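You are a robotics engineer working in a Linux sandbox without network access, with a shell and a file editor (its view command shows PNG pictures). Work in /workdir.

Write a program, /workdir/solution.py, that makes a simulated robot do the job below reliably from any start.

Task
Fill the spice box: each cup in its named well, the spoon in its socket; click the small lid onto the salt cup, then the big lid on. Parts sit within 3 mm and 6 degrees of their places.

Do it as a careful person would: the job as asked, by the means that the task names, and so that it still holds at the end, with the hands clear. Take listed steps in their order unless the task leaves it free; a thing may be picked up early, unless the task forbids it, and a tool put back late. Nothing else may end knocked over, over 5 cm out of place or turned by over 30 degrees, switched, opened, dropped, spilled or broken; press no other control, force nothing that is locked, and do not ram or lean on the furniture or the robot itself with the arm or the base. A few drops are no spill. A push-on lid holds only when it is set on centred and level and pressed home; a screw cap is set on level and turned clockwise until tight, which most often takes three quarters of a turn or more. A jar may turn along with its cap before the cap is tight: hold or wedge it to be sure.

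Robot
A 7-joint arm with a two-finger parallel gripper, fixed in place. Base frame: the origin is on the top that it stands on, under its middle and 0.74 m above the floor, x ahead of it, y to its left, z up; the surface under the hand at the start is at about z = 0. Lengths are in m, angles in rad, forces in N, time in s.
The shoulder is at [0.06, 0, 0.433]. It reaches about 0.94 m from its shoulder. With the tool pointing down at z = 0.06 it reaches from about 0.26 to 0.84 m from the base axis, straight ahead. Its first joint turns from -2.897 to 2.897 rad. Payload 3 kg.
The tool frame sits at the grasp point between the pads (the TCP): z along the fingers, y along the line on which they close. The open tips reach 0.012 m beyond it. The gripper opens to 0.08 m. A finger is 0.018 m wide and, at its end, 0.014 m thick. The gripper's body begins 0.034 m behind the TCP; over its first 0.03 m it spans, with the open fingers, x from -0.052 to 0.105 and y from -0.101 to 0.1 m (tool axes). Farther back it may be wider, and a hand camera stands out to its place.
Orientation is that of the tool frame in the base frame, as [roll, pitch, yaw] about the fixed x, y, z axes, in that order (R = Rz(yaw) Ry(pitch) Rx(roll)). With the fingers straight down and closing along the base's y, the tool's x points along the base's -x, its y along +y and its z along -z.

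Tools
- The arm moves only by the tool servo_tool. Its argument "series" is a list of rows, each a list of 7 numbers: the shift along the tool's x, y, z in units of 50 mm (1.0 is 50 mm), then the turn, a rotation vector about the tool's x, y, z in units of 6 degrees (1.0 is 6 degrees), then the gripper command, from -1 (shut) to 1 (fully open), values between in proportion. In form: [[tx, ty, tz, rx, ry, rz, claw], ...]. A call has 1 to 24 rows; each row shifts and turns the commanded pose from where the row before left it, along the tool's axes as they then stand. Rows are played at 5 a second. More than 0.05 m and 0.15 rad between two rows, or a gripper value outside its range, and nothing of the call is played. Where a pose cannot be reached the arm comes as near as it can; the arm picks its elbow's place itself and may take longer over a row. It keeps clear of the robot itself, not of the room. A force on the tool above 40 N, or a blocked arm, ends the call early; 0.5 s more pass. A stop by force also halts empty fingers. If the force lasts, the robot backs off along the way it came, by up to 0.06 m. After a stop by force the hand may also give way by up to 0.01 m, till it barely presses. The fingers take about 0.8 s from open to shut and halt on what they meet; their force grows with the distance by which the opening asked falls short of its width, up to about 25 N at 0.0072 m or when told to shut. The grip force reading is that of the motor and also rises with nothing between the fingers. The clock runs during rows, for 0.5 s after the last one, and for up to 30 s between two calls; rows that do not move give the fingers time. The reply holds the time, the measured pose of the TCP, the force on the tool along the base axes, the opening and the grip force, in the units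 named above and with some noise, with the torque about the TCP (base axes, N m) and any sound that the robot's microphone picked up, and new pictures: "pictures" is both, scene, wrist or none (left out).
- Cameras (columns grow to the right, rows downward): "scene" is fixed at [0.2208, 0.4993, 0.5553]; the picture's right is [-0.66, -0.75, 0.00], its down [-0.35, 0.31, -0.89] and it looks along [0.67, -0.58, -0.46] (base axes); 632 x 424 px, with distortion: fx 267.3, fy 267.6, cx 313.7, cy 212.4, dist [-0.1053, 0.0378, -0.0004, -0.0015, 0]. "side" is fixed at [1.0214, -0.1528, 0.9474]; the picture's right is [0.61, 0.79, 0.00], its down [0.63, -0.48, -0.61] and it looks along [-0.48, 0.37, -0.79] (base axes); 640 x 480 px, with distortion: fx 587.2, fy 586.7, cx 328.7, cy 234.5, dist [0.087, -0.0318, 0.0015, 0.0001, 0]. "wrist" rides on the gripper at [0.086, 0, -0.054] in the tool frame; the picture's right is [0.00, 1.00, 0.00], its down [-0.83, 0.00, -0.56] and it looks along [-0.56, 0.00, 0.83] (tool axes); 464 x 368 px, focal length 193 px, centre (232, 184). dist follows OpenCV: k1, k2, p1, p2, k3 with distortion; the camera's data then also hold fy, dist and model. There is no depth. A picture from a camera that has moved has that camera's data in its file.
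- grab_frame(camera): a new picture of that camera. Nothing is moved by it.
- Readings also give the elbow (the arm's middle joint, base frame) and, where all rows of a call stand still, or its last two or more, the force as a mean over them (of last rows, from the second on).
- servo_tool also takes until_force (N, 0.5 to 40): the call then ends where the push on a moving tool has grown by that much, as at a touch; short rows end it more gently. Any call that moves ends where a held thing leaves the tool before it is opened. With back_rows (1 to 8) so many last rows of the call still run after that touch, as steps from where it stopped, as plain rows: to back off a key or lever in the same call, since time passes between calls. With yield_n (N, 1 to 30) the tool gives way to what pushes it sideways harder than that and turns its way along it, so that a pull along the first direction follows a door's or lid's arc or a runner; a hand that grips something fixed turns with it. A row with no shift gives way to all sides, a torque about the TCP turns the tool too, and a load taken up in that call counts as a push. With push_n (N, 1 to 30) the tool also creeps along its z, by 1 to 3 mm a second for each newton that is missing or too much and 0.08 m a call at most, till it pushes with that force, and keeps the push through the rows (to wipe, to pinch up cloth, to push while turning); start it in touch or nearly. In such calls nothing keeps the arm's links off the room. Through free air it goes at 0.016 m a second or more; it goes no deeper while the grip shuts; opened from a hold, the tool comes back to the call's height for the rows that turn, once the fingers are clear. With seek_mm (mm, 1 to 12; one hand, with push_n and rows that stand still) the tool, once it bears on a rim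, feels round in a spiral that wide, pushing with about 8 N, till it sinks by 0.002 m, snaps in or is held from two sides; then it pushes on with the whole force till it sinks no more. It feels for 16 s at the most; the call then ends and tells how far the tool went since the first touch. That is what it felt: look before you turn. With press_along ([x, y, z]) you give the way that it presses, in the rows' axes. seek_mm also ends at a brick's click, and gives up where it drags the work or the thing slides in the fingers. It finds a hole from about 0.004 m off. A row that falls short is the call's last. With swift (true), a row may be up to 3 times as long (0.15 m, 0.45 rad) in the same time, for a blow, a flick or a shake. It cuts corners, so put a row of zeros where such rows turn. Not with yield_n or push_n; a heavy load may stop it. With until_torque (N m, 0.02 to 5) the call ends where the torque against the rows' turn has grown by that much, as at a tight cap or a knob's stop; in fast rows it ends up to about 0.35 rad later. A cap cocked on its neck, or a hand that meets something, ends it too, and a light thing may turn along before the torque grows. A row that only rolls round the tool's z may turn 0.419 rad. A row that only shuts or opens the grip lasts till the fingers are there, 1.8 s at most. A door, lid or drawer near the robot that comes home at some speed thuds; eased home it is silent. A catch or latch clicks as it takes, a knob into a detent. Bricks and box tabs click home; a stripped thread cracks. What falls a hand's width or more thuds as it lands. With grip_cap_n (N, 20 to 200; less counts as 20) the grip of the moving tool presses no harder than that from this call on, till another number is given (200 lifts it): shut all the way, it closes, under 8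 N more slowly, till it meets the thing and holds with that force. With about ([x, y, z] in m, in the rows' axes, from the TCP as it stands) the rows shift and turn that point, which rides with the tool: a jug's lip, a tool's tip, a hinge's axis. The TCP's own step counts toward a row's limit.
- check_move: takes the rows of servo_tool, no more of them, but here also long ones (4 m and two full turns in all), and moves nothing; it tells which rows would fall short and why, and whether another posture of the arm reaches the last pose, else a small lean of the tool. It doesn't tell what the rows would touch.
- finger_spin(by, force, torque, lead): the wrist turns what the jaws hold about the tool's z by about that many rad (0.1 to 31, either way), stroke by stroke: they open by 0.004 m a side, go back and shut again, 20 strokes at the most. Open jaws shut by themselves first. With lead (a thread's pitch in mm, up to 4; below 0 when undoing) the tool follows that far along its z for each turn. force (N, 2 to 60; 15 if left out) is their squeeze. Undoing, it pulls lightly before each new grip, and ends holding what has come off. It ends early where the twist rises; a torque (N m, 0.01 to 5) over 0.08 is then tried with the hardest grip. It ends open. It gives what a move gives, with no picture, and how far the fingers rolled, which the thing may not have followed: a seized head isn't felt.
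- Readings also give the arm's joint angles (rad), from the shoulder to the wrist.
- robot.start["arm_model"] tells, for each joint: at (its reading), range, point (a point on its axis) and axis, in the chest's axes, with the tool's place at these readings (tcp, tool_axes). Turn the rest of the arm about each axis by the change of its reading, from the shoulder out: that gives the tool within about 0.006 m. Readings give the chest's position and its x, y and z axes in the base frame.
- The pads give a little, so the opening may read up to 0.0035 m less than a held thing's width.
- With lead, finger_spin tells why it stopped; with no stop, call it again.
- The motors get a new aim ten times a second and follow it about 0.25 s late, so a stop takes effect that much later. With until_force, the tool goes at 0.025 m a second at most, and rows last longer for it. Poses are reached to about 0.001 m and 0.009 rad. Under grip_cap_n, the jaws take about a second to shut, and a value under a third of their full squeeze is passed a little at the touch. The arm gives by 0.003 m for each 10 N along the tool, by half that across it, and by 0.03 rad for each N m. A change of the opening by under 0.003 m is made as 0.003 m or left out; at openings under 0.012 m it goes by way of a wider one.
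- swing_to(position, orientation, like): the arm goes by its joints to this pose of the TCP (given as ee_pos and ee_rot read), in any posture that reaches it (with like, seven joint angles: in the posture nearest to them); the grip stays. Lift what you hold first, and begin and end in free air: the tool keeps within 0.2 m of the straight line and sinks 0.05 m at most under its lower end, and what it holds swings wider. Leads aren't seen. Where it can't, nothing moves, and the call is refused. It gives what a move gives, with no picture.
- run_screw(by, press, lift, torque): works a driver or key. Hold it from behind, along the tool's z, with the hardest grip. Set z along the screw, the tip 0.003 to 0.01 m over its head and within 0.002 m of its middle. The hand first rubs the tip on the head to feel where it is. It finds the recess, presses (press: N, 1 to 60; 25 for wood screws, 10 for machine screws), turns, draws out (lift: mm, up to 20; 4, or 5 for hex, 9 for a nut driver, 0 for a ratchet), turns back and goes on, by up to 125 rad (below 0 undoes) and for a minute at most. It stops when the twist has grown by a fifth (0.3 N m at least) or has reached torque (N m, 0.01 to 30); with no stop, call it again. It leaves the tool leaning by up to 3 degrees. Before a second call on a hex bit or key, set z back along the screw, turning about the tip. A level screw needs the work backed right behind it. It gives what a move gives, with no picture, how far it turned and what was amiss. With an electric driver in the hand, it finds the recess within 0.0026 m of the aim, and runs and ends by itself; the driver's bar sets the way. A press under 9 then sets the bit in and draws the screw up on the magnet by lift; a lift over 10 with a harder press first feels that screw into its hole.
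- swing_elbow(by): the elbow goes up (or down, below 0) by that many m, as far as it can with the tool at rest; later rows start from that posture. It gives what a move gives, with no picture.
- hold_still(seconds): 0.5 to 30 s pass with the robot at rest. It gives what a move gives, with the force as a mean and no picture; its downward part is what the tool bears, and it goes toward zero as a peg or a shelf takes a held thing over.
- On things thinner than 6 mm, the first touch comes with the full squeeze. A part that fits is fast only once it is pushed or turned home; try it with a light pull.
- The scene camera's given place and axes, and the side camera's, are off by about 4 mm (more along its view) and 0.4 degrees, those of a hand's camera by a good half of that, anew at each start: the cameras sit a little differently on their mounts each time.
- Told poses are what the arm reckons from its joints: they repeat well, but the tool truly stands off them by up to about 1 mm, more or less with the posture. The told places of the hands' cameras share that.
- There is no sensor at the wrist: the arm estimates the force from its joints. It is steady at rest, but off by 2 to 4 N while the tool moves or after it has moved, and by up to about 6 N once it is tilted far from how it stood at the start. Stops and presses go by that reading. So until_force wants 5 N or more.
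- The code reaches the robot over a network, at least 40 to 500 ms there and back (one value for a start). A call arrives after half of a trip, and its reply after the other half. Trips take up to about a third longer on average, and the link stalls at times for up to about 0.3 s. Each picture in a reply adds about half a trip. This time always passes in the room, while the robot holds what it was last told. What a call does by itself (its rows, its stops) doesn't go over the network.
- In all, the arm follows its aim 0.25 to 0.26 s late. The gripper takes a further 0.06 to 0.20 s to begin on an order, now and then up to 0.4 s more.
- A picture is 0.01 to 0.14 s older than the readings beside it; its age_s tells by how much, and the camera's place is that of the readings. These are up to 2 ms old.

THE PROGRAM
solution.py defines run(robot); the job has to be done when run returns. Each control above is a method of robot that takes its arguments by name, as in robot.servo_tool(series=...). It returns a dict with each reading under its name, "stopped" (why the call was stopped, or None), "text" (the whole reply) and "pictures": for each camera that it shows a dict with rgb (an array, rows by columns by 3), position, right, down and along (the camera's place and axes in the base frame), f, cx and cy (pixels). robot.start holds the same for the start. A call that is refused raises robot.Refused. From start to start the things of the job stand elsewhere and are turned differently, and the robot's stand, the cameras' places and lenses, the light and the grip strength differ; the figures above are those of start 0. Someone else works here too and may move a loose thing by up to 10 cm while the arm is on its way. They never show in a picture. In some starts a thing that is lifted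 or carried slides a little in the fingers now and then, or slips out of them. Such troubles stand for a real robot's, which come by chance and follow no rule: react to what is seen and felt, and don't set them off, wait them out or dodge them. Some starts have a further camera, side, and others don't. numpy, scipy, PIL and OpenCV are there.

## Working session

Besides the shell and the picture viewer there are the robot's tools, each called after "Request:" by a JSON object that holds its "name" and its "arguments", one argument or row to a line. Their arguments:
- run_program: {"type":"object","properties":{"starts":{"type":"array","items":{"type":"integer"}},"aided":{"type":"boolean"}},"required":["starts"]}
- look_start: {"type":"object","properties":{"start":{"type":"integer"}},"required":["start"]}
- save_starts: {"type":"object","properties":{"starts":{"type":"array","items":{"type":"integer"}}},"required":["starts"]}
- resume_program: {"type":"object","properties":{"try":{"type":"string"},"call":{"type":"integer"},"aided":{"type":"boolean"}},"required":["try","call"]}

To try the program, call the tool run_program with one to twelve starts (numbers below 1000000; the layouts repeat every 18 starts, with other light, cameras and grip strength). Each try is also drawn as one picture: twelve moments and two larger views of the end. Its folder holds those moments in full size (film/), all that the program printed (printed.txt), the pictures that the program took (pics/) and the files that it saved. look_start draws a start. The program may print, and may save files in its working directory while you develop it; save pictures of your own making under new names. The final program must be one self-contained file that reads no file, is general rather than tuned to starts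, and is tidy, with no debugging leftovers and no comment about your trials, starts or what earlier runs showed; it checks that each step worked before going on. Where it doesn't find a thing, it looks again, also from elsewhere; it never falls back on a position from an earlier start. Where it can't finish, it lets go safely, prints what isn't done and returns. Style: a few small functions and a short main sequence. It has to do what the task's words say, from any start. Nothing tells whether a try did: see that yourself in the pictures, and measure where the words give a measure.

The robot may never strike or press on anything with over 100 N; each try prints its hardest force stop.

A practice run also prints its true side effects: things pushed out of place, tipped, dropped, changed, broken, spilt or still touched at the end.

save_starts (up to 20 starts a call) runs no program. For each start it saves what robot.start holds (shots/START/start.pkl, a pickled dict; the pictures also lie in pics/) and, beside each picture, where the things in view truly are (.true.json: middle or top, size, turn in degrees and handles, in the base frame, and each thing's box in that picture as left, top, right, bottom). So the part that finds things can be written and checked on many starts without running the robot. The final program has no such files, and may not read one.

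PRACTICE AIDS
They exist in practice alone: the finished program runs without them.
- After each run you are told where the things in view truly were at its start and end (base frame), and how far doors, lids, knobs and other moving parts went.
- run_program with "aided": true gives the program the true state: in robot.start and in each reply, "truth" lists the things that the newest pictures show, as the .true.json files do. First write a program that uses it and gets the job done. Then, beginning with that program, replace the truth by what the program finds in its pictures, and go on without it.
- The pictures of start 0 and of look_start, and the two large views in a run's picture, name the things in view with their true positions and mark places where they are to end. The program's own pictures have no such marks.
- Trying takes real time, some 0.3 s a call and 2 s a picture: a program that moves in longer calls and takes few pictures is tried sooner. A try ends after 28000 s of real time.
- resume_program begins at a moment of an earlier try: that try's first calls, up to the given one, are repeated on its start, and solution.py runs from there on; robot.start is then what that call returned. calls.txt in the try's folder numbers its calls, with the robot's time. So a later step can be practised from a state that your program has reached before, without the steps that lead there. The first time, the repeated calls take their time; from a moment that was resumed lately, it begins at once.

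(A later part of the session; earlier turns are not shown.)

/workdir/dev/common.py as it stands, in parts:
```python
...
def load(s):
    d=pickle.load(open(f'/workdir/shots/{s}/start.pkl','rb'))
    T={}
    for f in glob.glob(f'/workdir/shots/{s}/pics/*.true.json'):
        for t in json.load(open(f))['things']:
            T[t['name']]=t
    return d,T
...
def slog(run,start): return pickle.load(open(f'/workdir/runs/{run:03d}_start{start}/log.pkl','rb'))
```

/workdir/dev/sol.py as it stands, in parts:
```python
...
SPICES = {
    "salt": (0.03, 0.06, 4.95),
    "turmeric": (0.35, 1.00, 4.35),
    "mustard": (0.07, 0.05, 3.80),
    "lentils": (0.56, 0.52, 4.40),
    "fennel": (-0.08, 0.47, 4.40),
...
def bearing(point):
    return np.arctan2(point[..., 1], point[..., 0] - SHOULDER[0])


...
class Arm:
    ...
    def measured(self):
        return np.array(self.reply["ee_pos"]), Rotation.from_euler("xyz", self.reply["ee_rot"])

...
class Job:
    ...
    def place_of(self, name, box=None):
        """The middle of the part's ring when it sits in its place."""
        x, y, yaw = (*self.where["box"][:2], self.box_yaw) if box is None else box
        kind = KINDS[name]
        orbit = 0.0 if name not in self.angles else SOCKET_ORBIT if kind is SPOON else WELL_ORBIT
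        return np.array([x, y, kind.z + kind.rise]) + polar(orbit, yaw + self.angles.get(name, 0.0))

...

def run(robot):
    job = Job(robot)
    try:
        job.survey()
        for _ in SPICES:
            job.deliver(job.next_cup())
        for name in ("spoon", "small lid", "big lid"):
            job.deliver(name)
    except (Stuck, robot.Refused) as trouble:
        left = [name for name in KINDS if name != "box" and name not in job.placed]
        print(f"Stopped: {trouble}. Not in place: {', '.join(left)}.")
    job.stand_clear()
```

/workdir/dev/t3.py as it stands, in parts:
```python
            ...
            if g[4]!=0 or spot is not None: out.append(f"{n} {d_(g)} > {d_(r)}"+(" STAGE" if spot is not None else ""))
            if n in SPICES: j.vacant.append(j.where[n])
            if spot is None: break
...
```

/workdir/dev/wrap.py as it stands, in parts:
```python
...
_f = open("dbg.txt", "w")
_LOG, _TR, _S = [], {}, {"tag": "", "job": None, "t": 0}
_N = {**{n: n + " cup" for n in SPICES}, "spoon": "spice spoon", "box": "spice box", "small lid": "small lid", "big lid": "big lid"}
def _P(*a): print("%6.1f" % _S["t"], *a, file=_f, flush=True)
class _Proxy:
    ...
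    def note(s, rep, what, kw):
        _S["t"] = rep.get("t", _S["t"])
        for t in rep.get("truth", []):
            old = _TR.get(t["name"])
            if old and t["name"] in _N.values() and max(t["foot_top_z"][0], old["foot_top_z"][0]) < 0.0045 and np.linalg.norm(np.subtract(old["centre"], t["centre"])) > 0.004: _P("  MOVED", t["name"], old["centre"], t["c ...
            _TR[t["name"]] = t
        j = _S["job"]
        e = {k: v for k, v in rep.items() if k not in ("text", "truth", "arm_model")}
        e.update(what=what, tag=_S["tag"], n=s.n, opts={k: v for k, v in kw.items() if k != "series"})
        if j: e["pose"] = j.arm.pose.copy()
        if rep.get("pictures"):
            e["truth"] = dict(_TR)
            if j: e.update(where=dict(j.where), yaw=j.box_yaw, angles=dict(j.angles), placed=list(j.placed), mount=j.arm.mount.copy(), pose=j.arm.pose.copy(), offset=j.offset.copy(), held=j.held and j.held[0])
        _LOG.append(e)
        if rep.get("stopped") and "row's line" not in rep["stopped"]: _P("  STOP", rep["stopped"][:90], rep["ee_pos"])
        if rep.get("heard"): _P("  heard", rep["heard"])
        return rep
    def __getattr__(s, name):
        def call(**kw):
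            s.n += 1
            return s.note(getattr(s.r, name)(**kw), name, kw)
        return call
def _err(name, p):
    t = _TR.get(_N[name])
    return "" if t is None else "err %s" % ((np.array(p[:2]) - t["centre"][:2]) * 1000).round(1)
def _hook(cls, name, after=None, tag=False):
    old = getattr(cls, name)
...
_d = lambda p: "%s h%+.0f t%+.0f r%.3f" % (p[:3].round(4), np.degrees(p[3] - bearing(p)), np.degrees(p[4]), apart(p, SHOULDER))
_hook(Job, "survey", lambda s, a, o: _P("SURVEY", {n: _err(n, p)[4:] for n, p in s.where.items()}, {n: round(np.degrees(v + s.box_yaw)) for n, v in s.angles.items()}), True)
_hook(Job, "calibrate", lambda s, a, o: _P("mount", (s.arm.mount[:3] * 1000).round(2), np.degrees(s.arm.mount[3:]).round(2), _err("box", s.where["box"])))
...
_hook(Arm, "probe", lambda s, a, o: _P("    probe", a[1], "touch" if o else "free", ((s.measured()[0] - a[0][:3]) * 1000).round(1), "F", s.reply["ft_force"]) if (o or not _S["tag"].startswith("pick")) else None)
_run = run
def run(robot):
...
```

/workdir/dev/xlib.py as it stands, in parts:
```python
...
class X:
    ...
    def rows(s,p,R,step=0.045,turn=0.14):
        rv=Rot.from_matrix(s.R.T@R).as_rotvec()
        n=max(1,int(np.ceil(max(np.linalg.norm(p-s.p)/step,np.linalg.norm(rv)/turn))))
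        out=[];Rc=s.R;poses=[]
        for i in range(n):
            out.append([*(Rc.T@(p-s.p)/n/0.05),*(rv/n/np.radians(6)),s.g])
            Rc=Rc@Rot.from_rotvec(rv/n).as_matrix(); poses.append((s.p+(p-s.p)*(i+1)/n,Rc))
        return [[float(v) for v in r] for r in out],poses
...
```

```bash
cd /workdir/dev; sed -i 's/if n in SPICES: j.vacant.append(j.where\[n\])/j.vacant.append((j.where[n],KINDS[n]))/' t3.py; python3 t3.py | cut -c1-420; python3 - <<'E'
s=open('wrap.py').read()
i=s.index('_hook(Job, "survey"'); j=s.index('_run = run')
s=s[:i]+'''_hook(Job, "survey", lambda s, a, o: _P("SURVEY", {n: round(np.degrees(v + s.box_yaw)) for n, v in s.angles.items()}), True)
_hook(Job, "calibrate", lambda s, a, o: _P("mount", (s.arm.mount[:3] * 1000).round(2), np.degrees(s.arm.mount[3:]).round(2), _err("box", s.where["box"])))
_hook(Job, "search", lambda s, a, o: _P("  SEARCH", a[0], s.where[a[0]]), True)
_hook(Job, "measure_box", lambda s, a, o: _P("  fullbox"), True)
_hook(Job, "refit_box", lambda s, a, o: _P("  box", "ok" if o else "FAILED", s.where["box"][:2], "%.2f" % np.degrees(s.box_yaw), _err("box", s.where["box"]), "sup %.2f" % _S["sup"]))
_hook(Job, "measure_part", lambda s, a, o: _P("PART", a[0], s.where[a[0]], _err(a[0], s.where[a[0]]), "yaw %.0f" % np.degrees(s.spoon_yaw) if a[0] == "spoon" else "sup %.2f" % _S["sup"]), True)
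_hook(Job, "pick", lambda s, a, o: _P("  pick", "ok" if o is not None else "FAILED", _d(a[1]), "off", o if o is None else (o * 1000).round(1), "q", np.round(s.arm.reply["joint angles"], 1)), True)
_hook(Job, "seat", lambda s, a, o: _P("  seat", "ok" if o else "FAILED", _d(a[1])), True)
_hook(Job, "poke", lambda s, a, o: _P("    poke", "ok" if o else "miss", ((s.arm.measured()[0] - a[1][:3]) * 1000).round(1)))
_hook(Job, "in_place", lambda s, a, o: _P("  in_place", "ok" if o else "FAILED", "sup %.2f" % _S["sup"], _TR.get(_N[a[0]], {}).get("centre"), _TR.get(_N[a[0]], {}).get("tilt")), True)
_hook(Job, "set_down", lambda s, a, o: _P("  SETDOWN", _d(a[0])), True)
_hook(Job, "rescue", lambda s, a, o: _P("  RESCUED", a[0], o), True)
_hook(Arm, "take_measured", lambda s, a, o: _P("  resync", _d(s.pose), np.round(s.reply["joint angles"], 1)) if _S["job"] else None)
_fit, _stray, _deliver = fit, locate_stray, Job.deliver
def fit(*a, **k):
    out = _fit(*a, **k); _S["sup"] = out[1]; return out
def locate_stray(views, name, near, taken):
    out = _stray(views, name, near, taken); t = _TR[_N[name]]
    _P("  STRAY", name, "score %.2f" % out[0], out[1], "lean %.0f" % np.degrees(np.arccos(out[2][2])), "true", t["centre"], t.get("tilt")) if _TR else None
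    return out
def deliver(self, name):
    _S["part"] = name; _S["force"] = _RNG.random() < _DROP.get(name, _DROP.get("cup", 0) if name in SPICES else 0)
    return _deliver(self, name)
Job.deliver = deliver
'''+s[j:]
s=s.replace('''            s.n += 1
''','''            s.n += 1
            if name == "servo_tool" and _S.get("force") and _S["tag"].startswith("seat") and len(kw["series"]) > 3:
                _S["force"] = False; rows = kw["series"]; k = int(_RNG.integers(1, len(rows)))
                claw = min(rows[0][6] + (_S["job"].arm.load.width + 0.016) / 0.04, 1.0)
                kw["series"] = rows[:k] + [r[:6] + [claw] for r in (rows[k:k + 6] + [[0.0] * 7] * 6)[:min(6, 24 - k)]]
                _P("  FORCED drop at row", k, "of", len(rows))
''')
s=s.replace("offset=j.offset.copy(), held=j.held and j.held[0])","held=j.arm.load and _S.get('part'))")
s=s.replace('''_LOG, _TR, _S = [], {}, {"tag": "", "job": None, "t": 0}''','''_LOG, _TR, _S = [], {}, {"tag": "", "job": None, "t": 0, "sup": 0}
_DROP = {}  #DROP''')
s=s.replace('''def run(robot):
    try:''','''def run(robot):
    global _RNG
    _RNG = np.random.default_rng(int(robot.start["pictures"]["wrist"]["rgb"].sum()))
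    try:''')
s=s.replace('t = _TR[_N[name]]','t = _TR.get(_N[name], {"centre": None})').replace(' if _TR else None','')
open('wrap.py','w').write(s)
E
cat > mk.sh <<'E'
#!/bin/sh
cat /workdir/dev/sol.py /workdir/dev/wrap.py | sed "s/^_DROP = {}  #DROP/_DROP = dict($1)/" > /workdir/solution.py
python3 -m py_compile /workdir/solution.py
E
./mk.sh; grep -n "^_DROP" ../solution.py
```

```text
0 4.4 chilli h +27 t -5 r0.242 > h +73 t -5 r0.555 | fennel h +46 t-25 r0.193 > h +19 t-25 r0.503 | big lid h+178 t-40 r0.856 > h +46 t-40 r0.567
1 4.5 chilli h +37 t-10 r0.234 > h +71 t-10 r0.528 | fennel h  +3 t-15 r0.209 > h +16 t-15 r0.478 | big lid h+165 t-25 r0.813 > h +44 t-25 r0.543
2 4.9 chilli h  +3 t-15 r0.209 > h +80 t-15 r0.556 | mustard h +46 t-10 r0.235 > h +77 t-10 r0.571 | fennel h+178 t+25 r0.149 > h +46 t+25 r0.360 STAGE | big lid h+177 t-35 r0.828 > h +43 t-35 r0.560
3 4.9 turmeric h +45 t-15 r0.477 > h -49 t-15 r0.253 | mustard h +90 t-20 r0.745 > h +16 t-20 r0.228 | spoon h -42 t-20 r0.467 > h -34 t-20 r0.236 | big lid h+176 t+15 r0.291 > h +97 t+15 r0.293
4 4.3 turmeric h  +4 t-10 r0.224 > h +40 t-10 r0.403 | chilli h  +3 t-10 r0.226 > h +90 t-10 r0.349 | lentils h +46 t-20 r0.209 > h -37 t-20 r0.288 | spoon h +63 t -5 r0.289 > h +15 t -5 r0.310
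5 4.2 chilli h +37 t-10 r0.234 > h +83 t-10 r0.540 | fennel h  +3 t-15 r0.209 > h +29 t-15 r0.482 | big lid h+166 t-25 r0.813 > h +46 t-25 r0.541
6 5.0 chilli h  +2 t-15 r0.209 > h +77 t-15 r0.556 | mustard h +45 t-10 r0.235 > h +73 t-10 r0.579 | fennel h+177 t+25 r0.149 > h +45 t+25 r0.360 STAGE | big lid h+178 t-35 r0.850 > h +45 t-35 r0.564
7 4.8 big lid h +45 t +5 r0.760 > h +44 t +5 r0.514
8 4.6 chilli h +44 t-10 r0.235 > h +83 t-10 r0.521 | fennel h +45 t-15 r0.225 > h +29 t-15 r0.463
9 4.7 chilli h +18 t-20 r0.197 > h +81 t-20 r0.537 | mustard h +44 t -5 r0.251 > h +77 t -5 r0.550 | fennel h +43 t-40 r0.157 > h +70 t-40 r0.331 STAGE | big lid h +29 t+15 r0.790 > h +44 t+15 r0.539
10 4.4 chilli h +44 t-10 r0.235 > h +88 t-10 r0.521 | fennel h +45 t-15 r0.225 > h +34 t-15 r0.460 | big lid h +33 t+20 r0.798 > h +45 t+20 r0.517
11 5.1 chilli h  +6 t-15 r0.209 > h +72 t-15 r0.545 | mustard h +44 t-10 r0.235 > h +69 t-10 r0.580 | fennel h+181 t+25 r0.149 > h +44 t+25 r0.360 STAGE | big lid h+169 t-35 r0.825 > h +45 t-35 r0.559
12 4.8 fennel h +22 t+10 r0.781 > h -22 t+10 r0.439 | mustard h+176 t-30 r0.825 > h +40 t-30 r0.324
13 4.8 salt h +45 t +5 r0.758 > h +46 t +5 r0.411 | fennel h+168 t-20 r0.805 > h+142 t-20 r0.461 | mustard h+177 t-30 r0.835 > h +19 t-30 r0.347
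14 4.5 chilli h +46 t -5 r0.246 > h +81 t -5 r0.558 | fennel h +25 t-20 r0.210 > h +28 t-20 r0.501 | big lid h+180 t-35 r0.834 > h +44 t-35 r0.561
15 4.1 chilli h +38 t-10 r0.234 > h +80 t-10 r0.527 | fennel h  +4 t-15 r0.209 > h +26 t-15 r0.470 | big lid h +13 t+15 r0.794 > h +43 t+15 r0.531
16 4.3 lentils h +46 t -5 r0.252 > h+117 t -5 r0.491 | chilli h +34 t-20 r0.201 > h +70 t-20 r0.518 | fennel h +43 t-30 r0.179 > h +15 t-30 r0.469 | big lid h +18 t+20 r0.803 > h +43 t+20 r0.534
17 4.2 chilli h -24 t -5 r0.240 > h +86 t -5 r0.558 | fennel h +46 t-30 r0.212 > h +33 t-30 r0.498 | big lid h+164 t-30 r0.819 > h +44 t-30 r0.555
874:_DROP = dict()
```

Request:
{"name": "run_program", "arguments": {
  "starts": [0,2,3,4,6,9,10,13,16,17],
  "aided": true
}}

```text
start 0: the program ran to its end; ended at 442 s after 229 calls; force stops 0; side effects: none; picture: runs/012_start0/film.png
truly, at the start (base frame, m): spice box middle [0.553, 0.28, 0.027], turned 46.0 degrees; salt cup middle [0.37, -0.073, 0.026], turned 45.0 degrees; turmeric cup middle [0.422, 0.115, 0.026], turned 45.0 degrees; mustard cup middle [0.31, -0.133, 0.026], turned 45.0 degrees; lentils cup middle [0.362, 0.055, 0.026], turned 45.0 degrees; fennel cup middle [0.242, -0.065, 0.026], turned 45.0 degrees; chilli cup middle [0.302, -0.005, 0.026], turned 45.0 degrees; cumin cup middle [0.43, -0.013, 0.026], turned 45.0 degrees; spice spoon middle [0.491, 0.117, 0.032], turned 45.0 degrees; small lid middle [0.491, 0.046, 0.015], turned 45.0 degrees; big lid middle [0.813, 0.408, 0.024], turned 33.0 degrees
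truly, at the end (base frame, m): spice box middle [0.553, 0.281, 0.027], turned 46.0 degrees; salt cup middle [0.553, 0.281, 0.028], turned 90.0 degrees; turmeric cup middle [0.599, 0.329, 0.028], turned 51.0 degrees; mustard cup middle [0.534, 0.345, 0.028], turned 130.0 degrees; lentils cup middle [0.487, 0.296, 0.028], turned 145.0 degrees; fennel cup middle [0.506, 0.232, 0.028], turned 65.0 degrees; chilli cup middle [0.571, 0.216, 0.028], turned 116.0 degrees; cumin cup middle [0.617, 0.264, 0.028], turned 160.0 degrees; spice spoon middle [0.491, 0.34, 0.034], turned 47.0 degrees; small lid middle [0.553, 0.281, 0.053], turned 70.0 degrees; big lid middle [0.553, 0.281, 0.068], turned -97.0 degrees; blue tray middle [0.375, 0.0, 0.014], turned 45.0 degrees

start 2: the program ran to its end; ended at 405 s after 195 calls; force stops 0; side effects: none; picture: runs/012_start2/film.png
truly, at the start (base frame, m): spice box middle [0.531, 0.302, 0.027], turned 56.0 degrees; salt cup middle [0.334, -0.037, 0.026], turned 45.0 degrees; turmeric cup middle [0.387, 0.151, 0.026], turned 45.0 degrees; mustard cup middle [0.274, -0.098, 0.026], turned 45.0 degrees; lentils cup middle [0.327, 0.091, 0.026], turned 45.0 degrees; fennel cup middle [0.206, -0.03, 0.026], turned 45.0 degrees; chilli cup middle [0.267, 0.03, 0.026], turned 45.0 degrees; cumin cup middle [0.395, 0.023, 0.026], turned 45.0 degrees; spice spoon middle [0.456, 0.152, 0.032], turned 45.0 degrees; small lid middle [0.456, 0.081, 0.015], turned 45.0 degrees; big lid middle [0.744, 0.467, 0.024], turned 52.0 degrees; blue tray middle [0.339, 0.035, 0.014], turned 45.0 degrees
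truly, at the end (base frame, m): spice box middle [0.53, 0.302, 0.027], turned 56.0 degrees; salt cup middle [0.53, 0.303, 0.028], turned 91.0 degrees; turmeric cup middle [0.568, 0.357, 0.028], turned 60.0 degrees; mustard cup middle [0.5, 0.362, 0.028], turned 140.0 degrees; lentils cup middle [0.463, 0.306, 0.028], turned -13.0 degrees; fennel cup middle [0.493, 0.245, 0.028], turned -65.0 degrees; chilli cup middle [0.56, 0.242, 0.028], turned 140.0 degrees; cumin cup middle [0.597, 0.298, 0.028], turned -26.0 degrees; spice spoon middle [0.459, 0.35, 0.034], turned 57.0 degrees; small lid middle [0.53, 0.303, 0.053], turned 65.0 degrees; big lid middle [0.53, 0.302, 0.068], turned -82.0 degrees; blue tray middle [0.34, 0.035, 0.014], turned 45.0 degrees

start 3: the program ran to its end; ended at 405 s after 183 calls; force stops 0; side effects: none; picture: runs/012_start3/film.png
truly, at the start (base frame, m): spice box middle [0.35, 0.04, 0.027], turned 140.0 degrees; salt cup middle [0.705, -0.188, 0.026], turned 131.0 degrees; turmeric cup middle [0.521, -0.124, 0.026], turned 131.0 degrees; mustard cup middle [0.761, -0.252, 0.026], turned 131.0 degrees; lentils cup middle [0.577, -0.188, 0.026], turned 131.0 degrees; fennel cup middle [0.689, -0.316, 0.026], turned 131.0 degrees; chilli cup middle [0.633, -0.252, 0.026], turned 131.0 degrees; cumin cup middle [0.649, -0.125, 0.026], turned 131.0 degrees; spice spoon middle [0.524, -0.055, 0.032], turned 131.0 degrees; small lid middle [0.594, -0.059, 0.015], turned 131.0 degrees; big lid middle [0.165, 0.271, 0.024], turned 123.0 degrees
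truly, at the end (base frame, m): spice box middle [0.349, 0.041, 0.027], turned 139.0 degrees; salt cup middle [0.35, 0.041, 0.028], turned 172.0 degrees; turmeric cup middle [0.299, 0.085, 0.028], turned 67.0 degrees; mustard cup middle [0.287, 0.019, 0.028], turned 86.0 degrees; lentils cup middle [0.338, -0.024, 0.028], turned -179.0 degrees; fennel cup middle [0.401, -0.003, 0.028], turned 71.0 degrees; chilli cup middle [0.413, 0.063, 0.028], turned 126.0 degrees; cumin cup middle [0.362, 0.107, 0.028], turned -174.0 degrees; spice spoon middle [0.294, -0.024, 0.034], turned -41.0 degrees; small lid middle [0.35, 0.041, 0.053], turned 147.0 degrees; big lid middle [0.349, 0.041, 0.068], turned -22.0 degrees; blue tray middle [0.631, -0.176, 0.014], turned 131.0 degrees

start 4: the program ran to its end; ended at 427 s after 251 calls; force stops 0; side effects: none; picture: runs/012_start4/film.png
truly, at the start (base frame, m): spice box middle [0.244, 0.29, 0.027], turned 87.0 degrees; salt cup middle [0.359, -0.106, 0.026], turned 87.0 degrees; turmeric cup middle [0.273, 0.069, 0.026], turned 87.0 degrees; mustard cup middle [0.354, -0.191, 0.026], turned 87.0 degrees; lentils cup middle [0.268, -0.015, 0.026], turned 87.0 degrees; fennel cup middle [0.258, -0.185, 0.026], turned 87.0 degrees; chilli cup middle [0.263, -0.1, 0.026], turned 87.0 degrees; cumin cup middle [0.364, -0.021, 0.026], turned 87.0 degrees; spice spoon middle [0.324, 0.117, 0.032], turned 87.0 degrees; small lid middle [0.371, 0.064, 0.015], turned 87.0 degrees; big lid middle [0.301, 0.581, 0.024], turned 64.0 degrees; blue tray middle [0.314, -0.048, 0.014], turned 87.0 degrees
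truly, at the end (base frame, m): spice box middle [0.247, 0.286, 0.027], turned 88.0 degrees; salt cup middle [0.247, 0.285, 0.028], turned 162.0 degrees; turmeric cup middle [0.249, 0.352, 0.028], turned 169.0 degrees; mustard cup middle [0.19, 0.321, 0.028], turned -122.0 degrees; lentils cup middle [0.188, 0.254, 0.028], turned 72.0 degrees; fennel cup middle [0.245, 0.218, 0.028], turned 147.0 degrees; chilli cup middle [0.304, 0.251, 0.028], turned -108.0 degrees; cumin cup middle [0.307, 0.317, 0.028], turned 83.0 degrees; spice spoon middle [0.161, 0.289, 0.034], turned 88.0 degrees; small lid middle [0.247, 0.285, 0.053], turned 132.0 degrees; big lid middle [0.247, 0.286, 0.068], turned 54.0 degrees; blue tray middle [0.314, -0.048, 0.014], turned 87.0 degrees

start 6: the program ran to its end; ended at 379 s after 179 calls; force stops 0; side effects: none; picture: runs/012_start6/film.png
truly, at the start (base frame, m): spice box middle [0.548, 0.282, 0.027], turned 50.0 degrees; salt cup middle [0.334, -0.037, 0.026], turned 45.0 degrees; turmeric cup middle [0.387, 0.151, 0.026], turned 45.0 degrees; mustard cup middle [0.274, -0.098, 0.026], turned 45.0 degrees; lentils cup middle [0.327, 0.091, 0.026], turned 45.0 degrees; fennel cup middle [0.206, -0.03, 0.026], turned 45.0 degrees; chilli cup middle [0.267, 0.03, 0.026], turned 45.0 degrees; cumin cup middle [0.395, 0.023, 0.026], turned 45.0 degrees; spice spoon middle [0.456, 0.152, 0.032], turned 45.0 degrees; small lid middle [0.456, 0.081, 0.015], turned 45.0 degrees; big lid middle [0.782, 0.448, 0.024], turned 36.0 degrees; blue tray middle [0.339, 0.035, 0.014], turned 45.0 degrees
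truly, at the end (base frame, m): spice box middle [0.549, 0.282, 0.027], turned 50.0 degrees; salt cup middle [0.549, 0.282, 0.028], turned 85.0 degrees; turmeric cup middle [0.591, 0.335, 0.028], turned 55.0 degrees; mustard cup middle [0.526, 0.345, 0.028], turned 135.0 degrees; lentils cup middle [0.483, 0.293, 0.028], turned -19.0 degrees; fennel cup middle [0.505, 0.231, 0.028], turned -70.0 degrees; chilli cup middle [0.572, 0.219, 0.028], turned 136.0 degrees; cumin cup middle [0.614, 0.271, 0.028], turned 155.0 degrees; spice spoon middle [0.482, 0.337, 0.034], turned 51.0 degrees; small lid middle [0.549, 0.282, 0.053], turned 65.0 degrees; big lid middle [0.782, 0.448, 0.024], turned 36.0 degrees; blue tray middle [0.34, 0.035, 0.014], turned 45.0 degrees
Stopped: the big lid is out of the hand's reach. Not in place: big lid.

start 9: the program ran to its end; ended at 249 s after 121 calls; force stops 0; side effects: none; picture: runs/012_start9/film.png
truly, at the start (base frame, m): spice box middle [0.541, 0.244, 0.027], turned 51.0 degrees; salt cup middle [0.312, -0.117, 0.026], turned 39.0 degrees; turmeric cup middle [0.385, 0.064, 0.026], turned 39.0 degrees; mustard cup middle [0.245, -0.17, 0.026], turned 39.0 degrees; lentils cup middle [0.318, 0.011, 0.026], turned 39.0 degrees; fennel cup middle [0.185, -0.095, 0.026], turned 39.0 degrees; chilli cup middle [0.252, -0.042, 0.026], turned 39.0 degrees; cumin cup middle [0.378, -0.064, 0.026], turned 39.0 degrees; spice spoon middle [0.454, 0.058, 0.032], turned 39.0 degrees; small lid middle [0.446, -0.013, 0.015], turned 39.0 degrees; big lid middle [0.728, 0.422, 0.024], turned 45.0 degrees; blue tray middle [0.325, -0.045, 0.014], turned 39.0 degrees
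truly, at the end (base frame, m): spice box middle [0.541, 0.243, 0.027], turned 51.0 degrees; salt cup middle [0.54, 0.243, 0.028], turned 117.0 degrees; turmeric cup middle [0.584, 0.295, 0.028], turned 44.0 degrees; mustard cup middle [0.517, 0.305, 0.028], turned 149.0 degrees; lentils cup middle [0.474, 0.254, 0.028], turned -7.0 degrees; fennel cup middle [0.185, -0.095, 0.026], turned 39.0 degrees; chilli cup middle [0.566, 0.18, 0.028], turned 128.0 degrees; cumin cup middle [0.607, 0.234, 0.028], turned -17.0 degrees; spice spoon middle [0.454, 0.058, 0.032], turned 39.0 degrees; small lid middle [0.446, -0.013, 0.015], turned 39.0 degrees; big lid middle [0.728, 0.422, 0.024], turned 45.0 degrees
Stopped: the fennel is out of the hand's reach. Not in place: fennel, spoon, small lid, big lid.

start 10: the program ran to its end; ended at 398 s after 178 calls; force stops 0; side effects: none; picture: runs/012_start10/film.png
truly, at the start (base frame, m): spice box middle [0.557, 0.141, 0.027], turned 46.0 degrees; salt cup middle [0.334, -0.179, 0.026], turned 45.0 degrees; turmeric cup middle [0.387, 0.009, 0.026], turned 45.0 degrees; mustard cup middle [0.274, -0.239, 0.026], turned 45.0 degrees; lentils cup middle [0.327, -0.051, 0.026], turned 45.0 degrees; fennel cup middle [0.207, -0.171, 0.026], turned 45.0 degrees; chilli cup middle [0.267, -0.111, 0.026], turned 45.0 degrees; cumin cup middle [0.395, -0.119, 0.026], turned 45.0 degrees; spice spoon middle [0.456, 0.011, 0.032], turned 45.0 degrees; small lid middle [0.456, -0.06, 0.015], turned 45.0 degrees; big lid middle [0.795, 0.31, 0.024], turned 26.0 degrees; blue tray middle [0.339, -0.106, 0.014], turned 45.0 degrees
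truly, at the end (base frame, m): spice box middle [0.554, 0.141, 0.027], turned 46.0 degrees; salt cup middle [0.554, 0.141, 0.028], turned 95.0 degrees; turmeric cup middle [0.6, 0.19, 0.028], turned 55.0 degrees; mustard cup middle [0.536, 0.205, 0.028], turned 154.0 degrees; lentils cup middle [0.489, 0.157, 0.028], turned 5.0 degrees; fennel cup middle [0.508, 0.093, 0.028], turned 95.0 degrees; chilli cup middle [0.574, 0.076, 0.028], turned 119.0 degrees; cumin cup middle [0.619, 0.125, 0.028], turned -5.0 degrees; spice spoon middle [0.492, 0.2, 0.034], turned 47.0 degrees; small lid middle [0.554, 0.141, 0.053], turned 70.0 degrees; big lid middle [0.554, 0.141, 0.068], turned 36.0 degrees; blue tray middle [0.339, -0.106, 0.014], turned 45.0 degrees

start 13: the program ran to its end; ended at 403 s after 189 calls; force stops 0; side effects: none; picture: runs/012_start13/film.png
truly, at the start (base frame, m): spice box middle [0.334, 0.306, 0.027], turned -176.0 degrees; salt cup middle [0.72, 0.372, 0.026], turned -175.0 degrees; turmeric cup middle [0.559, 0.262, 0.026], turned -175.0 degrees; mustard cup middle [0.804, 0.38, 0.026], turned -175.0 degrees; lentils cup middle [0.644, 0.269, 0.026], turned -175.0 degrees; fennel cup middle [0.813, 0.285, 0.026], turned -175.0 degrees; chilli cup middle [0.728, 0.277, 0.026], turned -175.0 degrees; cumin cup middle [0.635, 0.365, 0.026], turned -175.0 degrees; spice spoon middle [0.505, 0.305, 0.032], turned -175.0 degrees; small lid middle [0.55, 0.359, 0.015], turned -175.0 degrees; big lid middle [0.06, 0.293, 0.024], turned 173.0 degrees; blue tray middle [0.669, 0.32, 0.014], turned -175.0 degrees
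truly, at the end (base frame, m): spice box middle [0.333, 0.305, 0.027], turned -176.0 degrees; salt cup middle [0.332, 0.305, 0.028], turned -150.0 degrees; turmeric cup middle [0.266, 0.302, 0.028], turned -75.0 degrees; mustard cup middle [0.303, 0.245, 0.028], turned 46.0 degrees; lentils cup middle [0.369, 0.249, 0.028], turned -130.0 degrees; fennel cup middle [0.399, 0.309, 0.028], turned 147.0 degrees; chilli cup middle [0.362, 0.365, 0.028], turned 167.0 degrees; cumin cup middle [0.295, 0.361, 0.028], turned -130.0 degrees; spice spoon middle [0.338, 0.22, 0.034], turned -177.0 degrees; small lid middle [0.55, 0.359, 0.015], turned -175.0 degrees; big lid middle [0.06, 0.293, 0.024], turned 173.0 degrees; blue tray middle [0.669, 0.319, 0.014], turned -175.0 degrees
Stopped: the spoon is nowhere to be seen. Not in place: spoon, small lid, big lid.

start 16: the program ran to its end; ended at 393 s after 228 calls; force stops 0; side effects: none; picture: runs/012_start16/film.png
truly, at the start (base frame, m): spice box middle [0.544, 0.225, 0.027], turned 38.0 degrees; salt cup middle [0.324, -0.12, 0.026], turned 47.0 degrees; turmeric cup middle [0.371, 0.07, 0.026], turned 47.0 degrees; mustard cup middle [0.266, -0.182, 0.026], turned 47.0 degrees; lentils cup middle [0.312, 0.008, 0.026], turned 47.0 degrees; fennel cup middle [0.196, -0.116, 0.026], turned 47.0 degrees; chilli cup middle [0.254, -0.054, 0.026], turned 47.0 degrees; cumin cup middle [0.382, -0.058, 0.026], turned 47.0 degrees; spice spoon middle [0.44, 0.074, 0.032], turned 47.0 degrees; small lid middle [0.442, 0.003, 0.015], turned 47.0 degrees; big lid middle [0.753, 0.406, 0.024], turned 43.0 degrees; blue tray middle [0.327, -0.047, 0.014], turned 47.0 degrees
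truly, at the end (base frame, m): spice box middle [0.544, 0.224, 0.027], turned 39.0 degrees; salt cup middle [0.544, 0.224, 0.028], turned 97.0 degrees; turmeric cup middle [0.597, 0.266, 0.028], turned 42.0 degrees; mustard cup middle [0.534, 0.29, 0.028], turned 142.0 degrees; lentils cup middle [0.482, 0.249, 0.028], turned 146.0 degrees; fennel cup middle [0.493, 0.183, 0.028], turned 82.0 degrees; chilli cup middle [0.555, 0.158, 0.028], turned 117.0 degrees; cumin cup middle [0.606, 0.2, 0.028], turned 163.0 degrees; spice spoon middle [0.491, 0.291, 0.034], turned 38.0 degrees; small lid middle [0.544, 0.224, 0.053], turned 72.0 degrees; big lid middle [0.813, 0.424, 0.024], turned 43.0 degrees
Stopped: the big lid is out of the hand's reach. Not in place: big lid.

start 17: the program ran to its end; ended at 353 s after 187 calls; force stops 0; side effects: none; picture: runs/012_start17/film.png
truly, at the start (base frame, m): spice box middle [0.257, -0.519, 0.027], turned -40.0 degrees; salt cup middle [-0.073, -0.299, 0.026], turned -45.0 degrees; turmeric cup middle [0.115, -0.351, 0.026], turned -45.0 degrees; mustard cup middle [-0.133, -0.239, 0.026], turned -45.0 degrees; lentils cup middle [0.055, -0.291, 0.026], turned -45.0 degrees; fennel cup middle [-0.065, -0.171, 0.026], turned -45.0 degrees; chilli cup middle [-0.005, -0.231, 0.026], turned -45.0 degrees; cumin cup middle [-0.013, -0.359, 0.026], turned -45.0 degrees; spice spoon middle [0.117, -0.421, 0.032], turned -45.0 degrees; small lid middle [0.046, -0.421, 0.015], turned -45.0 degrees; big lid middle [0.424, -0.734, 0.024], turned -32.0 degrees; blue tray middle [0.0, -0.304, 0.014], turned -45.0 degrees
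truly, at the end (base frame, m): spice box middle [0.256, -0.518, 0.027], turned -40.0 degrees; salt cup middle [0.255, -0.518, 0.028], turned 0.0 degrees; turmeric cup middle [0.306, -0.56, 0.028], turned -30.0 degrees; mustard cup middle [0.318, -0.495, 0.028], turned 35.0 degrees; lentils cup middle [0.268, -0.452, 0.028], turned -90.0 degrees; fennel cup middle [0.204, -0.474, 0.028], turned -6.0 degrees; chilli cup middle [0.194, -0.541, 0.028], turned 21.0 degrees; cumin cup middle [0.244, -0.584, 0.028], turned -99.0 degrees; spice spoon middle [0.311, -0.452, 0.034], turned -40.0 degrees; small lid middle [0.255, -0.518, 0.053], turned -25.0 degrees; big lid middle [0.256, -0.518, 0.068], turned -153.0 degrees; blue tray middle [-0.001, -0.305, 0.014], turned -45.0 degrees
```

```bash
cd /workdir; cat > dev/odd.sh <<'E'
#!/bin/bash
# odd.sh RUN : unusual lines of each start
for d in /workdir/runs/$1_start*; do echo "== $(basename $d) $(cat $d/printed.txt | head -c 300)"; grep -E "FAILED|MOVED|STOP|SEARCH|SETDOWN|miss|STRAY|RESCUED|FORCED|fullbox|Trace|Error|heard.*thud" $d/dbg.txt | cut -c1-${2:-150}; done
E
chmod +x dev/odd.sh; dev/odd.sh 012; grep -h "  box" runs/012_*/dbg.txt | awk '{print $NF}' | sort -n | awk '{a[NR]=$1} END{print "n",NR; for(i=1;i<=12;i++) printf a[i]" "; print a[int(NR/4)],a[int(NR/2)],a[NR]}'
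```

```text
== 012_start0 
  39.7   SEARCH fennel [ 0.2389 -0.0518  0.0475]
 123.1     poke miss [0.  0.7 8.4]
 127.0     poke miss [-0.   0.6  9.2]
 130.8     poke miss [-0.2 -0.   9.3]
 166.5     poke miss [0.1 0.2 9.8]
 170.3     poke miss [0.7 0.4 9.6]
 174.1     poke miss [ 0.4 -0.4  9.6]
 208.9     poke miss [-0.2  1.1  6.9]
 212.8     poke miss [0.1 1.1 6.9]
 216.3     poke miss [-0.  -0.1 16.6]
 220.1     poke miss [ 0.2 -0.2  6.9]
 223.6     poke miss [-0.2  0.5 16.8]
 227.1     poke miss [-0.1 -0.1 12.3]
 228.1   seat FAILED [0.572  0.2159 0.0475] h+73 t-5 r0.556
 236.9   SETDOWN [ 0.3022 -0.0045  0.0454] h+32 t-5 r0.242
 308.5   MOVED fennel cup [0.242, -0.065, 0.026] [0.305, -0.098, 0.026]
 311.1   MOVED fennel cup [0.305, -0.098, 0.026] [0.321, -0.106, 0.026]
 315.6   pick FAILED [ 0.242  -0.0648  0.0475] h+46 t-25 r0.193 off None q [-0.4  0.4  0.1  2.9 -1.   0.4  0.2]
 408.9   fullbox
== 012_start10 
  50.8   SEARCH big lid [0.8212 0.3285 0.02  ]
 274.3   box FAILED [0.5549 0.1415] 46.65 err [-1.1  1.5] sup 0.27
 278.0   fullbox
 356.1   fullbox
== 012_start13 Stopped: the spoon is nowhere to be seen. Not in place: spoon, small lid, big lid.
  46.9   SEARCH spoon [0.5261 0.3025 0.028 ]
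 100.5     poke miss [-0.4 -0.3  9.7]
 104.3     poke miss [-0.3 -0.5  9.2]
 223.0   STOP stopped in row 5: the held thing left the tool; the commanded pose is now the measured one [0.7162, 0.3076, 0.1248]
 250.2   STRAY fennel score 0.84 [0.777  0.304  0.0457] lean 6 true [0.778, 0.304, 0.026] 0
 250.2   RESCUED fennel False
 315.5   box FAILED [0.3322 0.3038] 4.07 err [-0.8 -1.2] sup 0.17
 319.0   fullbox
 325.4     poke miss [ 1.1 -0.4 10.8]
 365.6   in_place FAILED sup 0.78 [0.338, 0.22, 0.034] 0
 368.7   fullbox
 371.8   in_place FAILED sup 0.80 [0.338, 0.22, 0.034] 0
 371.8   RESCUED spoon False
== 012_start16 Stopped: the big lid is out of the hand's reach. Not in place: big lid.
  35.6   SEARCH fennel [ 0.1961 -0.1232  0.0475]
 116.3     poke miss [0.9 1.  9.6]
 119.5     poke miss [0.9 0.7 9.4]
 122.7     poke miss [ 1.1  0.5 10. ]
 125.9     poke miss [0.7 0.8 9.1]
 129.1     poke miss [ 0.8  0.7 10.4]
 132.2     poke miss [ 1.2  0.7 10.2]
 133.2   seat FAILED [0.6063 0.1999 0.047 ] h+128 t+0 r0.582
 142.8   SETDOWN [ 0.3823 -0.058   0.0449] h+44 t+0 r0.327
 162.5     poke miss [ 0.6 -0.1  9.6]
 165.6     poke miss [ 0.8  0.3 10.7]
 168.9     poke miss [ 1.7 -0.1 11.7]
 199.5     poke miss [0.9 0.4 8.6]
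 202.8     poke miss [0.2 0.9 8.7]
 205.9     poke miss [0.7 0.2 9.7]
 233.2   box FAILED [0.5437 0.2236] 38.67 err [-0.3 -0.4] sup 0.26
 236.1   fullbox
 241.8     poke miss [ 0.5 -0.2  8.3]
 301.0   box FAILED [0.5443 0.2237] 38.75 err [ 0.3 -0.3] sup 0.21
 304.1   fullbox
 369.5   fullbox
 375.6   MOVED big lid [0.753, 0.406, 0.024] [0.801, 0.421, 0.024]
 378.0   MOVED big lid [0.801, 0.421, 0.024] [0.813, 0.424, 0.024]
 381.8   pick FAILED [0.7522 0.4055 0.0451] h+23 t+20 r0.802 off None q [ 0.3  1.2  0.3  1.3 -0.2  0.4 -0.4]
 386.1   fullbox
== 012_start17 
 116.2     poke miss [-0.6  0.3  9.2]
 146.8     poke miss [-0.1 -0.8 10.1]
 176.1   box FAILED [ 0.2553 -0.5191] 20.27 err [-1.7 -0.1] sup 0.30
 179.3   fullbox
 241.9   box FAILED [ 0.256  -0.5186] 19.99 err [-1.   0.4] sup 0.21
 245.2   fullbox
 251.2     poke miss [-0.3 -0.8  8.8]
 316.1   fullbox
== 012_start2 
  42.4   SEARCH fennel [ 0.2095 -0.0245  0.0475]
 188.8   box FAILED [0.5297 0.3029] 56.29 err [-0.3  0.9] sup 0.30
 192.4   fullbox
 232.6     poke miss [ 0.1 -0.1  8. ]
 236.6     poke miss [-0.   0.7  8.2]
 240.4     poke miss [ 0.2 -0.5 11.5]
 277.3   SETDOWN [0.3943 0.0229 0.0475] h+47 t+25 r0.335
 323.6   box FAILED [0.5296 0.3025] 56.42 err [-1.4  0.5] sup 0.25
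 326.9   fullbox
 370.7   fullbox
== 012_start3 
  64.2     poke miss [0.5 0.1 9.1]
  95.7   box FAILED [0.3487 0.0395] 19.51 err [-1.3 -0.5] sup 0.29
  99.8   fullbox
 203.1   box FAILED [0.349  0.0394] 19.40 err [-1.  -0.6] sup 0.26
 206.8   fullbox
 276.0   box FAILED [0.349  0.0396] 19.60 err [-1.  -0.4] sup 0.25
 279.6   fullbox
 324.0     poke miss [0.6 0.8 7.9]
 368.5   fullbox
== 012_start4 
 112.5     poke miss [ 0.2 -0.2  8.4]
 115.7     poke miss [ 0.5 -0.4  9.1]
 118.8     poke miss [ 0.9 -1.3 10. ]
 121.9     poke miss [ 0.2 -0.8  9. ]
 125.3     poke miss [0.9 0.2 9.6]
 128.4     poke miss [ 0.6 -1.4 10.2]
 129.3   seat FAILED [0.2472 0.3578 0.048 ] h+40 t-10 r0.404
 137.8   SETDOWN [0.2734 0.07   0.046 ] h+4 t-10 r0.225
 186.5     poke miss [-0.5 -0.1  9.4]
 189.7     poke miss [-1.2  0.1  8.6]
 192.8     poke miss [-1.  -1.2  9.2]
 224.1   box FAILED [0.2456 0.2888] 26.58 err [0.6 0.8] sup 0.29
 226.9   fullbox
 232.5     poke miss [-0.3 -0.4  8.6]
 235.7     poke miss [-1.   0.2  7.7]
 238.8     poke miss [ 0.2 -0.6 10.4]
 241.8     poke miss [-0.5 -0.4  9.9]
 244.9     poke miss [-0.1 -0.4 10.3]
 248.0     poke miss [-0.6 -0.8  9.7]
 248.9   seat FAILED [0.3012 0.2521 0.048 ] h+90 t-10 r0.349
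 260.6   SETDOWN [ 0.2635 -0.0997  0.046 ] h-2 t-10 r0.227
 277.8   box FAILED [0.2456 0.2894] 27.04 err [-0.4  1.4] sup 0.29
 280.6   fullbox
 335.0   box FAILED [0.247  0.2862] 28.01 err [-0.   0.2] sup 0.23
 337.8   fullbox
 402.1   fullbox
== 012_start6 Stopped: the big lid is out of the hand's reach. Not in place: big lid.
  41.9   SEARCH fennel [ 0.2093 -0.0327  0.0475]
 160.5     poke miss [-0.4  0.4  8.5]
 164.6     poke miss [0.6 0.4 9.8]
 168.9     poke miss [ 0.  -0.4  8.6]
 202.3   box FAILED [0.549  0.2813] 50.50 err [ 1.  -0.7] sup 0.26
 206.0   fullbox
 212.9     poke miss [ 1.  -0.2  8.7]
 287.0   SETDOWN [0.3953 0.022  0.0475] h+47 t+25 r0.336
== 012_start9 Stopped: the fennel is out of the hand's reach. Not in place: fennel, spoon, small lid, big lid.
  39.8   SEARCH fennel [ 0.1845 -0.0766  0.0475]
  47.6   MOVED salt cup [0.312, -0.117, 0.026] [0.29, -0.095, 0.026]
  52.1   pick FAILED [ 0.3116 -0.1172  0.0449] h+46 t+0 r0.278 off None q [-1.   0.5  0.2  2.7 -1.8  0.1  0.7]
 165.9     poke miss [ 0.4 -0.5  9.1]
 196.3   box FAILED [0.5412 0.243 ] 50.97 err [0.2 0. ] sup 0.26
 199.7   fullbox
n 202
0.17 0.21 0.21 0.23 0.25 0.25 0.26 0.26 0.26 0.26 0.27 0.29 0.46 0.54 0.94
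```

```bash
cd /workdir/dev; cat > t11.py <<'E'
from common import *
import sol as S, sys
from scipy.spatial.transform import Rotation as R
run=int(sys.argv[1])
def place(e,n):
    j=S.Job.__new__(S.Job); j.where=e['where']; j.box_yaw=e['yaw']; j.angles=e['angles']; return j.place_of(n)
for d in sorted(glob.glob(f'/workdir/runs/{run:03d}_*')):
    s=int(d.split('start')[1]); L=slog(run,s); print('==',s)
    P=[e for e in L if 'where' in e]
    txt=open(d+'/dbg.txt').read().split('\n')
    for i,e in enumerate(P[:-2]):
        if e['tag'].startswith('seat') and 'measure' not in e['tag'] and e['held'] in S.SPICES:
            n=e['held']; h=R.from_euler('z',-e['pose'][3])
            if not P[i+1]['tag'].startswith('in_place'): continue
            before,hover,after=place(e,n),place(P[i+1],n),place(P[i+2],n)
            ls=[l for l in txt if l.strip() and 'poke' in l and e['t']<float(l.split()[0])<P[i+1]['t']]
            k=[x for x in L if e['t']<x.get('t',0)<P[i+1]['t'] and x['opts'].get('until_force')==6][-1]
            f=lambda v:'%5.1f %5.1f'%tuple(h.apply(v)[:2]*1000)
            print(n.ljust(9),'h%4.0f t%4.0f'%(np.degrees(e['pose'][3]-S.bearing(e['pose'])),np.degrees(e['pose'][4])),'| before-after',f(before-after),'| hover-after',f(hover-after),'| seatedTCP-after',f(k['ee_pos']-after),'pokes',len(ls))
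E
python3 t11.py 12
```

```text
== 0
salt      h  46 t   0 | before-after  -0.0   0.1 | hover-after  -0.4   0.1 | seatedTCP-after   0.4   0.5 pokes 1
turmeric  h  25 t   0 | before-after  -0.2   0.1 | hover-after  -0.4  -0.1 | seatedTCP-after  -0.6  -0.3 pokes 1
lentils   h 121 t   0 | before-after  -0.6  -0.4 | hover-after  -0.5  -0.3 | seatedTCP-after   1.1   0.7 pokes 4
cumin     h 131 t   0 | before-after   1.1   0.3 | hover-after  -0.5   0.2 | seatedTCP-after   1.4   1.1 pokes 4
chilli    h  73 t  -5 | before-after  -0.8   0.7 | hover-after  -0.2  -0.0 | seatedTCP-after  -0.7  -0.3 pokes 1
mustard   h  70 t   0 | before-after  -1.0   0.4 | hover-after  -0.1  -0.4 | seatedTCP-after   0.0  -1.0 pokes 1
fennel    h  19 t   0 | before-after   0.7   0.2 | hover-after  -0.2  -0.1 | seatedTCP-after  -0.8   0.3 pokes 1
== 10
salt      h  46 t   0 | before-after  -0.1  -0.5 | hover-after   0.1  -1.0 | seatedTCP-after  -1.2  -0.4 pokes 1
turmeric  h  37 t   0 | before-after   0.2  -0.4 | hover-after   0.3  -0.7 | seatedTCP-after  -1.1  -0.3 pokes 1
lentils   h -23 t   0 | before-after   0.3   0.0 | hover-after   0.0  -0.4 | seatedTCP-after   0.4  -0.4 pokes 1
cumin     h -36 t   0 | before-after  -0.2  -0.2 | hover-after   0.1  -0.1 | seatedTCP-after   1.1   0.3 pokes 1
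chilli    h  88 t -10 | before-after   0.4  -0.5 | hover-after  -0.8  -0.4 | seatedTCP-after  -0.3  -1.0 pokes 1
mustard   h  83 t   0 | before-after  -0.5  -0.5 | hover-after  -1.0  -0.8 | seatedTCP-after  -0.7  -0.8 pokes 1
== 13
salt      h  46 t   0 | before-after   0.0   0.2 | hover-after  -0.5   0.2 | seatedTCP-after  -1.8  -0.4 pokes 1
turmeric  h 118 t   0 | before-after  -0.8   0.4 | hover-after  -1.0   0.2 | seatedTCP-after  -1.3  -1.0 pokes 3
cumin     h  57 t   0 | before-after   0.5  -0.2 | hover-after  -0.6  -0.4 | seatedTCP-after  -1.1  -0.1 pokes 1
lentils   h  75 t   0 | before-after   0.7  -0.9 | hover-after  -0.9  -0.3 | seatedTCP-after  -1.8  -0.2 pokes 1
chilli    h   3 t   0 | before-after  -0.1  -0.4 | hover-after  -0.2  -0.2 | seatedTCP-after  -1.2  -0.0 pokes 1
fennel    h -38 t  10 | before-after  -0.1   0.2 | hover-after  -1.0   0.0 | seatedTCP-after   0.3  -0.0 pokes 1
== 16
salt      h  44 t   0 | before-after  -0.1  -0.2 | hover-after  -0.1  -0.1 | seatedTCP-after  -0.5  -0.6 pokes 1
turmeric  h  22 t   0 | before-after  -0.4   0.3 | hover-after   0.1  -0.0 | seatedTCP-after   0.9   0.3 pokes 1
cumin     h 128 t   0 | before-after  -0.2  -0.4 | hover-after  -0.7  -0.6 | seatedTCP-after   2.0  -0.6 pokes 4
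lentils   h 118 t  -5 | before-after  -0.5  -0.8 | hover-after  -0.1  -0.7 | seatedTCP-after   2.1  -0.0 pokes 4
mustard   h  67 t   0 | before-after  -0.6   0.0 | hover-after  -0.3  -0.1 | seatedTCP-after  -0.2  -0.0 pokes 1
== 17
salt      h  44 t   0 | before-after   0.1   0.0 | hover-after   0.4   0.2 | seatedTCP-after   0.1  -0.3 pokes 1
turmeric  h  36 t   0 | before-after  -0.1   0.6 | hover-after  -0.0   0.4 | seatedTCP-after  -1.7   0.3 pokes 1
lentils   h -25 t   0 | before-after   0.6   0.3 | hover-after  -0.4   0.5 | seatedTCP-after  -1.4   1.0 pokes 2
cumin     h -37 t   0 | before-after  -0.9   0.4 | hover-after  -0.3   0.2 | seatedTCP-after  -1.2   0.7 pokes 2
mustard   h  83 t   0 | before-after  -0.4   0.5 | hover-after  -0.3  -0.2 | seatedTCP-after   0.5  -0.6 pokes 1
== 2
salt      h  43 t   0 | before-after   0.5   0.2 | hover-after  -0.6  -0.1 | seatedTCP-after  -0.5  -0.7 pokes 1
turmeric  h  31 t   0 | before-after  -0.2   0.5 | hover-after  -0.6  -0.0 | seatedTCP-after  -0.8  -0.0 pokes 1
lentils   h -31 t   0 | before-after   1.0  -0.5 | hover-after  -0.6  -0.6 | seatedTCP-after  -0.9  -0.7 pokes 1
cumin     h -43 t   0 | before-after  -0.4   0.2 | hover-after   0.1  -0.3 | seatedTCP-after   0.5  -0.5 pokes 1
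mustard   h  77 t -10 | before-after  -0.5   0.8 | hover-after  -0.3  -0.0 | seatedTCP-after   0.3   1.4 pokes 4
fennel    h  26 t   0 | before-after   1.2   0.6 | hover-after  -1.1  -0.1 | seatedTCP-after  -0.8  -0.7 pokes 1
== 3
salt      h  47 t   0 | before-after   0.1   0.0 | hover-after  -0.2   0.2 | seatedTCP-after  -0.4   0.2 pokes 2
cumin     h  50 t   0 | before-after  -0.4  -0.4 | hover-after  -0.2  -0.3 | seatedTCP-after  -0.2  -0.5 pokes 1
chilli    h  -0 t   0 | before-after  -0.2   0.4 | hover-after  -0.2   0.0 | seatedTCP-after   0.6  -0.4 pokes 1
fennel    h -40 t   0 | before-after  -0.4  -0.6 | hover-after   0.1  -0.2 | seatedTCP-after   1.4  -0.4 pokes 1
== 4
salt      h  44 t   0 | before-after   0.0   0.1 | hover-after  -0.5   0.3 | seatedTCP-after   0.1   0.2 pokes 1
cumin     h -16 t   0 | before-after  -0.1   0.6 | hover-after  -0.8   0.1 | seatedTCP-after   1.3  -0.0 pokes 1
turmeric  h  40 t -10 | before-after   1.9   1.5 | hover-after  -0.1   1.3 | seatedTCP-after   0.2   1.0 pokes 1
mustard   h  94 t   0 | before-after   0.7  -0.1 | hover-after   0.6   0.3 | seatedTCP-after   1.1   1.6 pokes 4
fennel    h  12 t   0 | before-after   1.6   2.8 | hover-after  -0.2   3.9 | seatedTCP-after  -0.9   3.5 pokes 1
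== 6
salt      h  46 t   0 | before-after  -0.0  -0.2 | hover-after   0.0   0.1 | seatedTCP-after   0.4  -0.3 pokes 1
turmeric  h  28 t   0 | before-after  -0.2   0.4 | hover-after  -0.1   0.0 | seatedTCP-after   0.9   0.3 pokes 1
lentils   h -34 t   0 | before-after   0.6  -0.4 | hover-after  -0.2  -0.0 | seatedTCP-after   0.5  -0.3 pokes 1
cumin     h 134 t   0 | before-after   1.0  -0.9 | hover-after  -0.4  -0.1 | seatedTCP-after   0.9   0.5 pokes 4
mustard   h  74 t -10 | before-after  -0.5   0.9 | hover-after  -0.1   0.2 | seatedTCP-after   1.6  -0.0 pokes 1
fennel    h  23 t   0 | before-after   0.6  -0.3 | hover-after  -0.2   0.1 | seatedTCP-after   1.8   0.8 pokes 1
== 9
salt      h  44 t  -5 | before-after   0.4  -0.3 | hover-after   0.3   0.0 | seatedTCP-after   1.1  -0.4 pokes 1
turmeric  h  32 t   0 | before-after  -0.6   0.5 | hover-after  -0.0   0.2 | seatedTCP-after  -1.0  -0.2 pokes 1
lentils   h -30 t   0 | before-after   1.0   0.3 | hover-after  -0.1   0.3 | seatedTCP-after  -0.6   0.3 pokes 1
cumin     h -42 t   0 | before-after  -0.8  -0.3 | hover-after  -0.3   0.0 | seatedTCP-after   0.3   1.0 pokes 2
```

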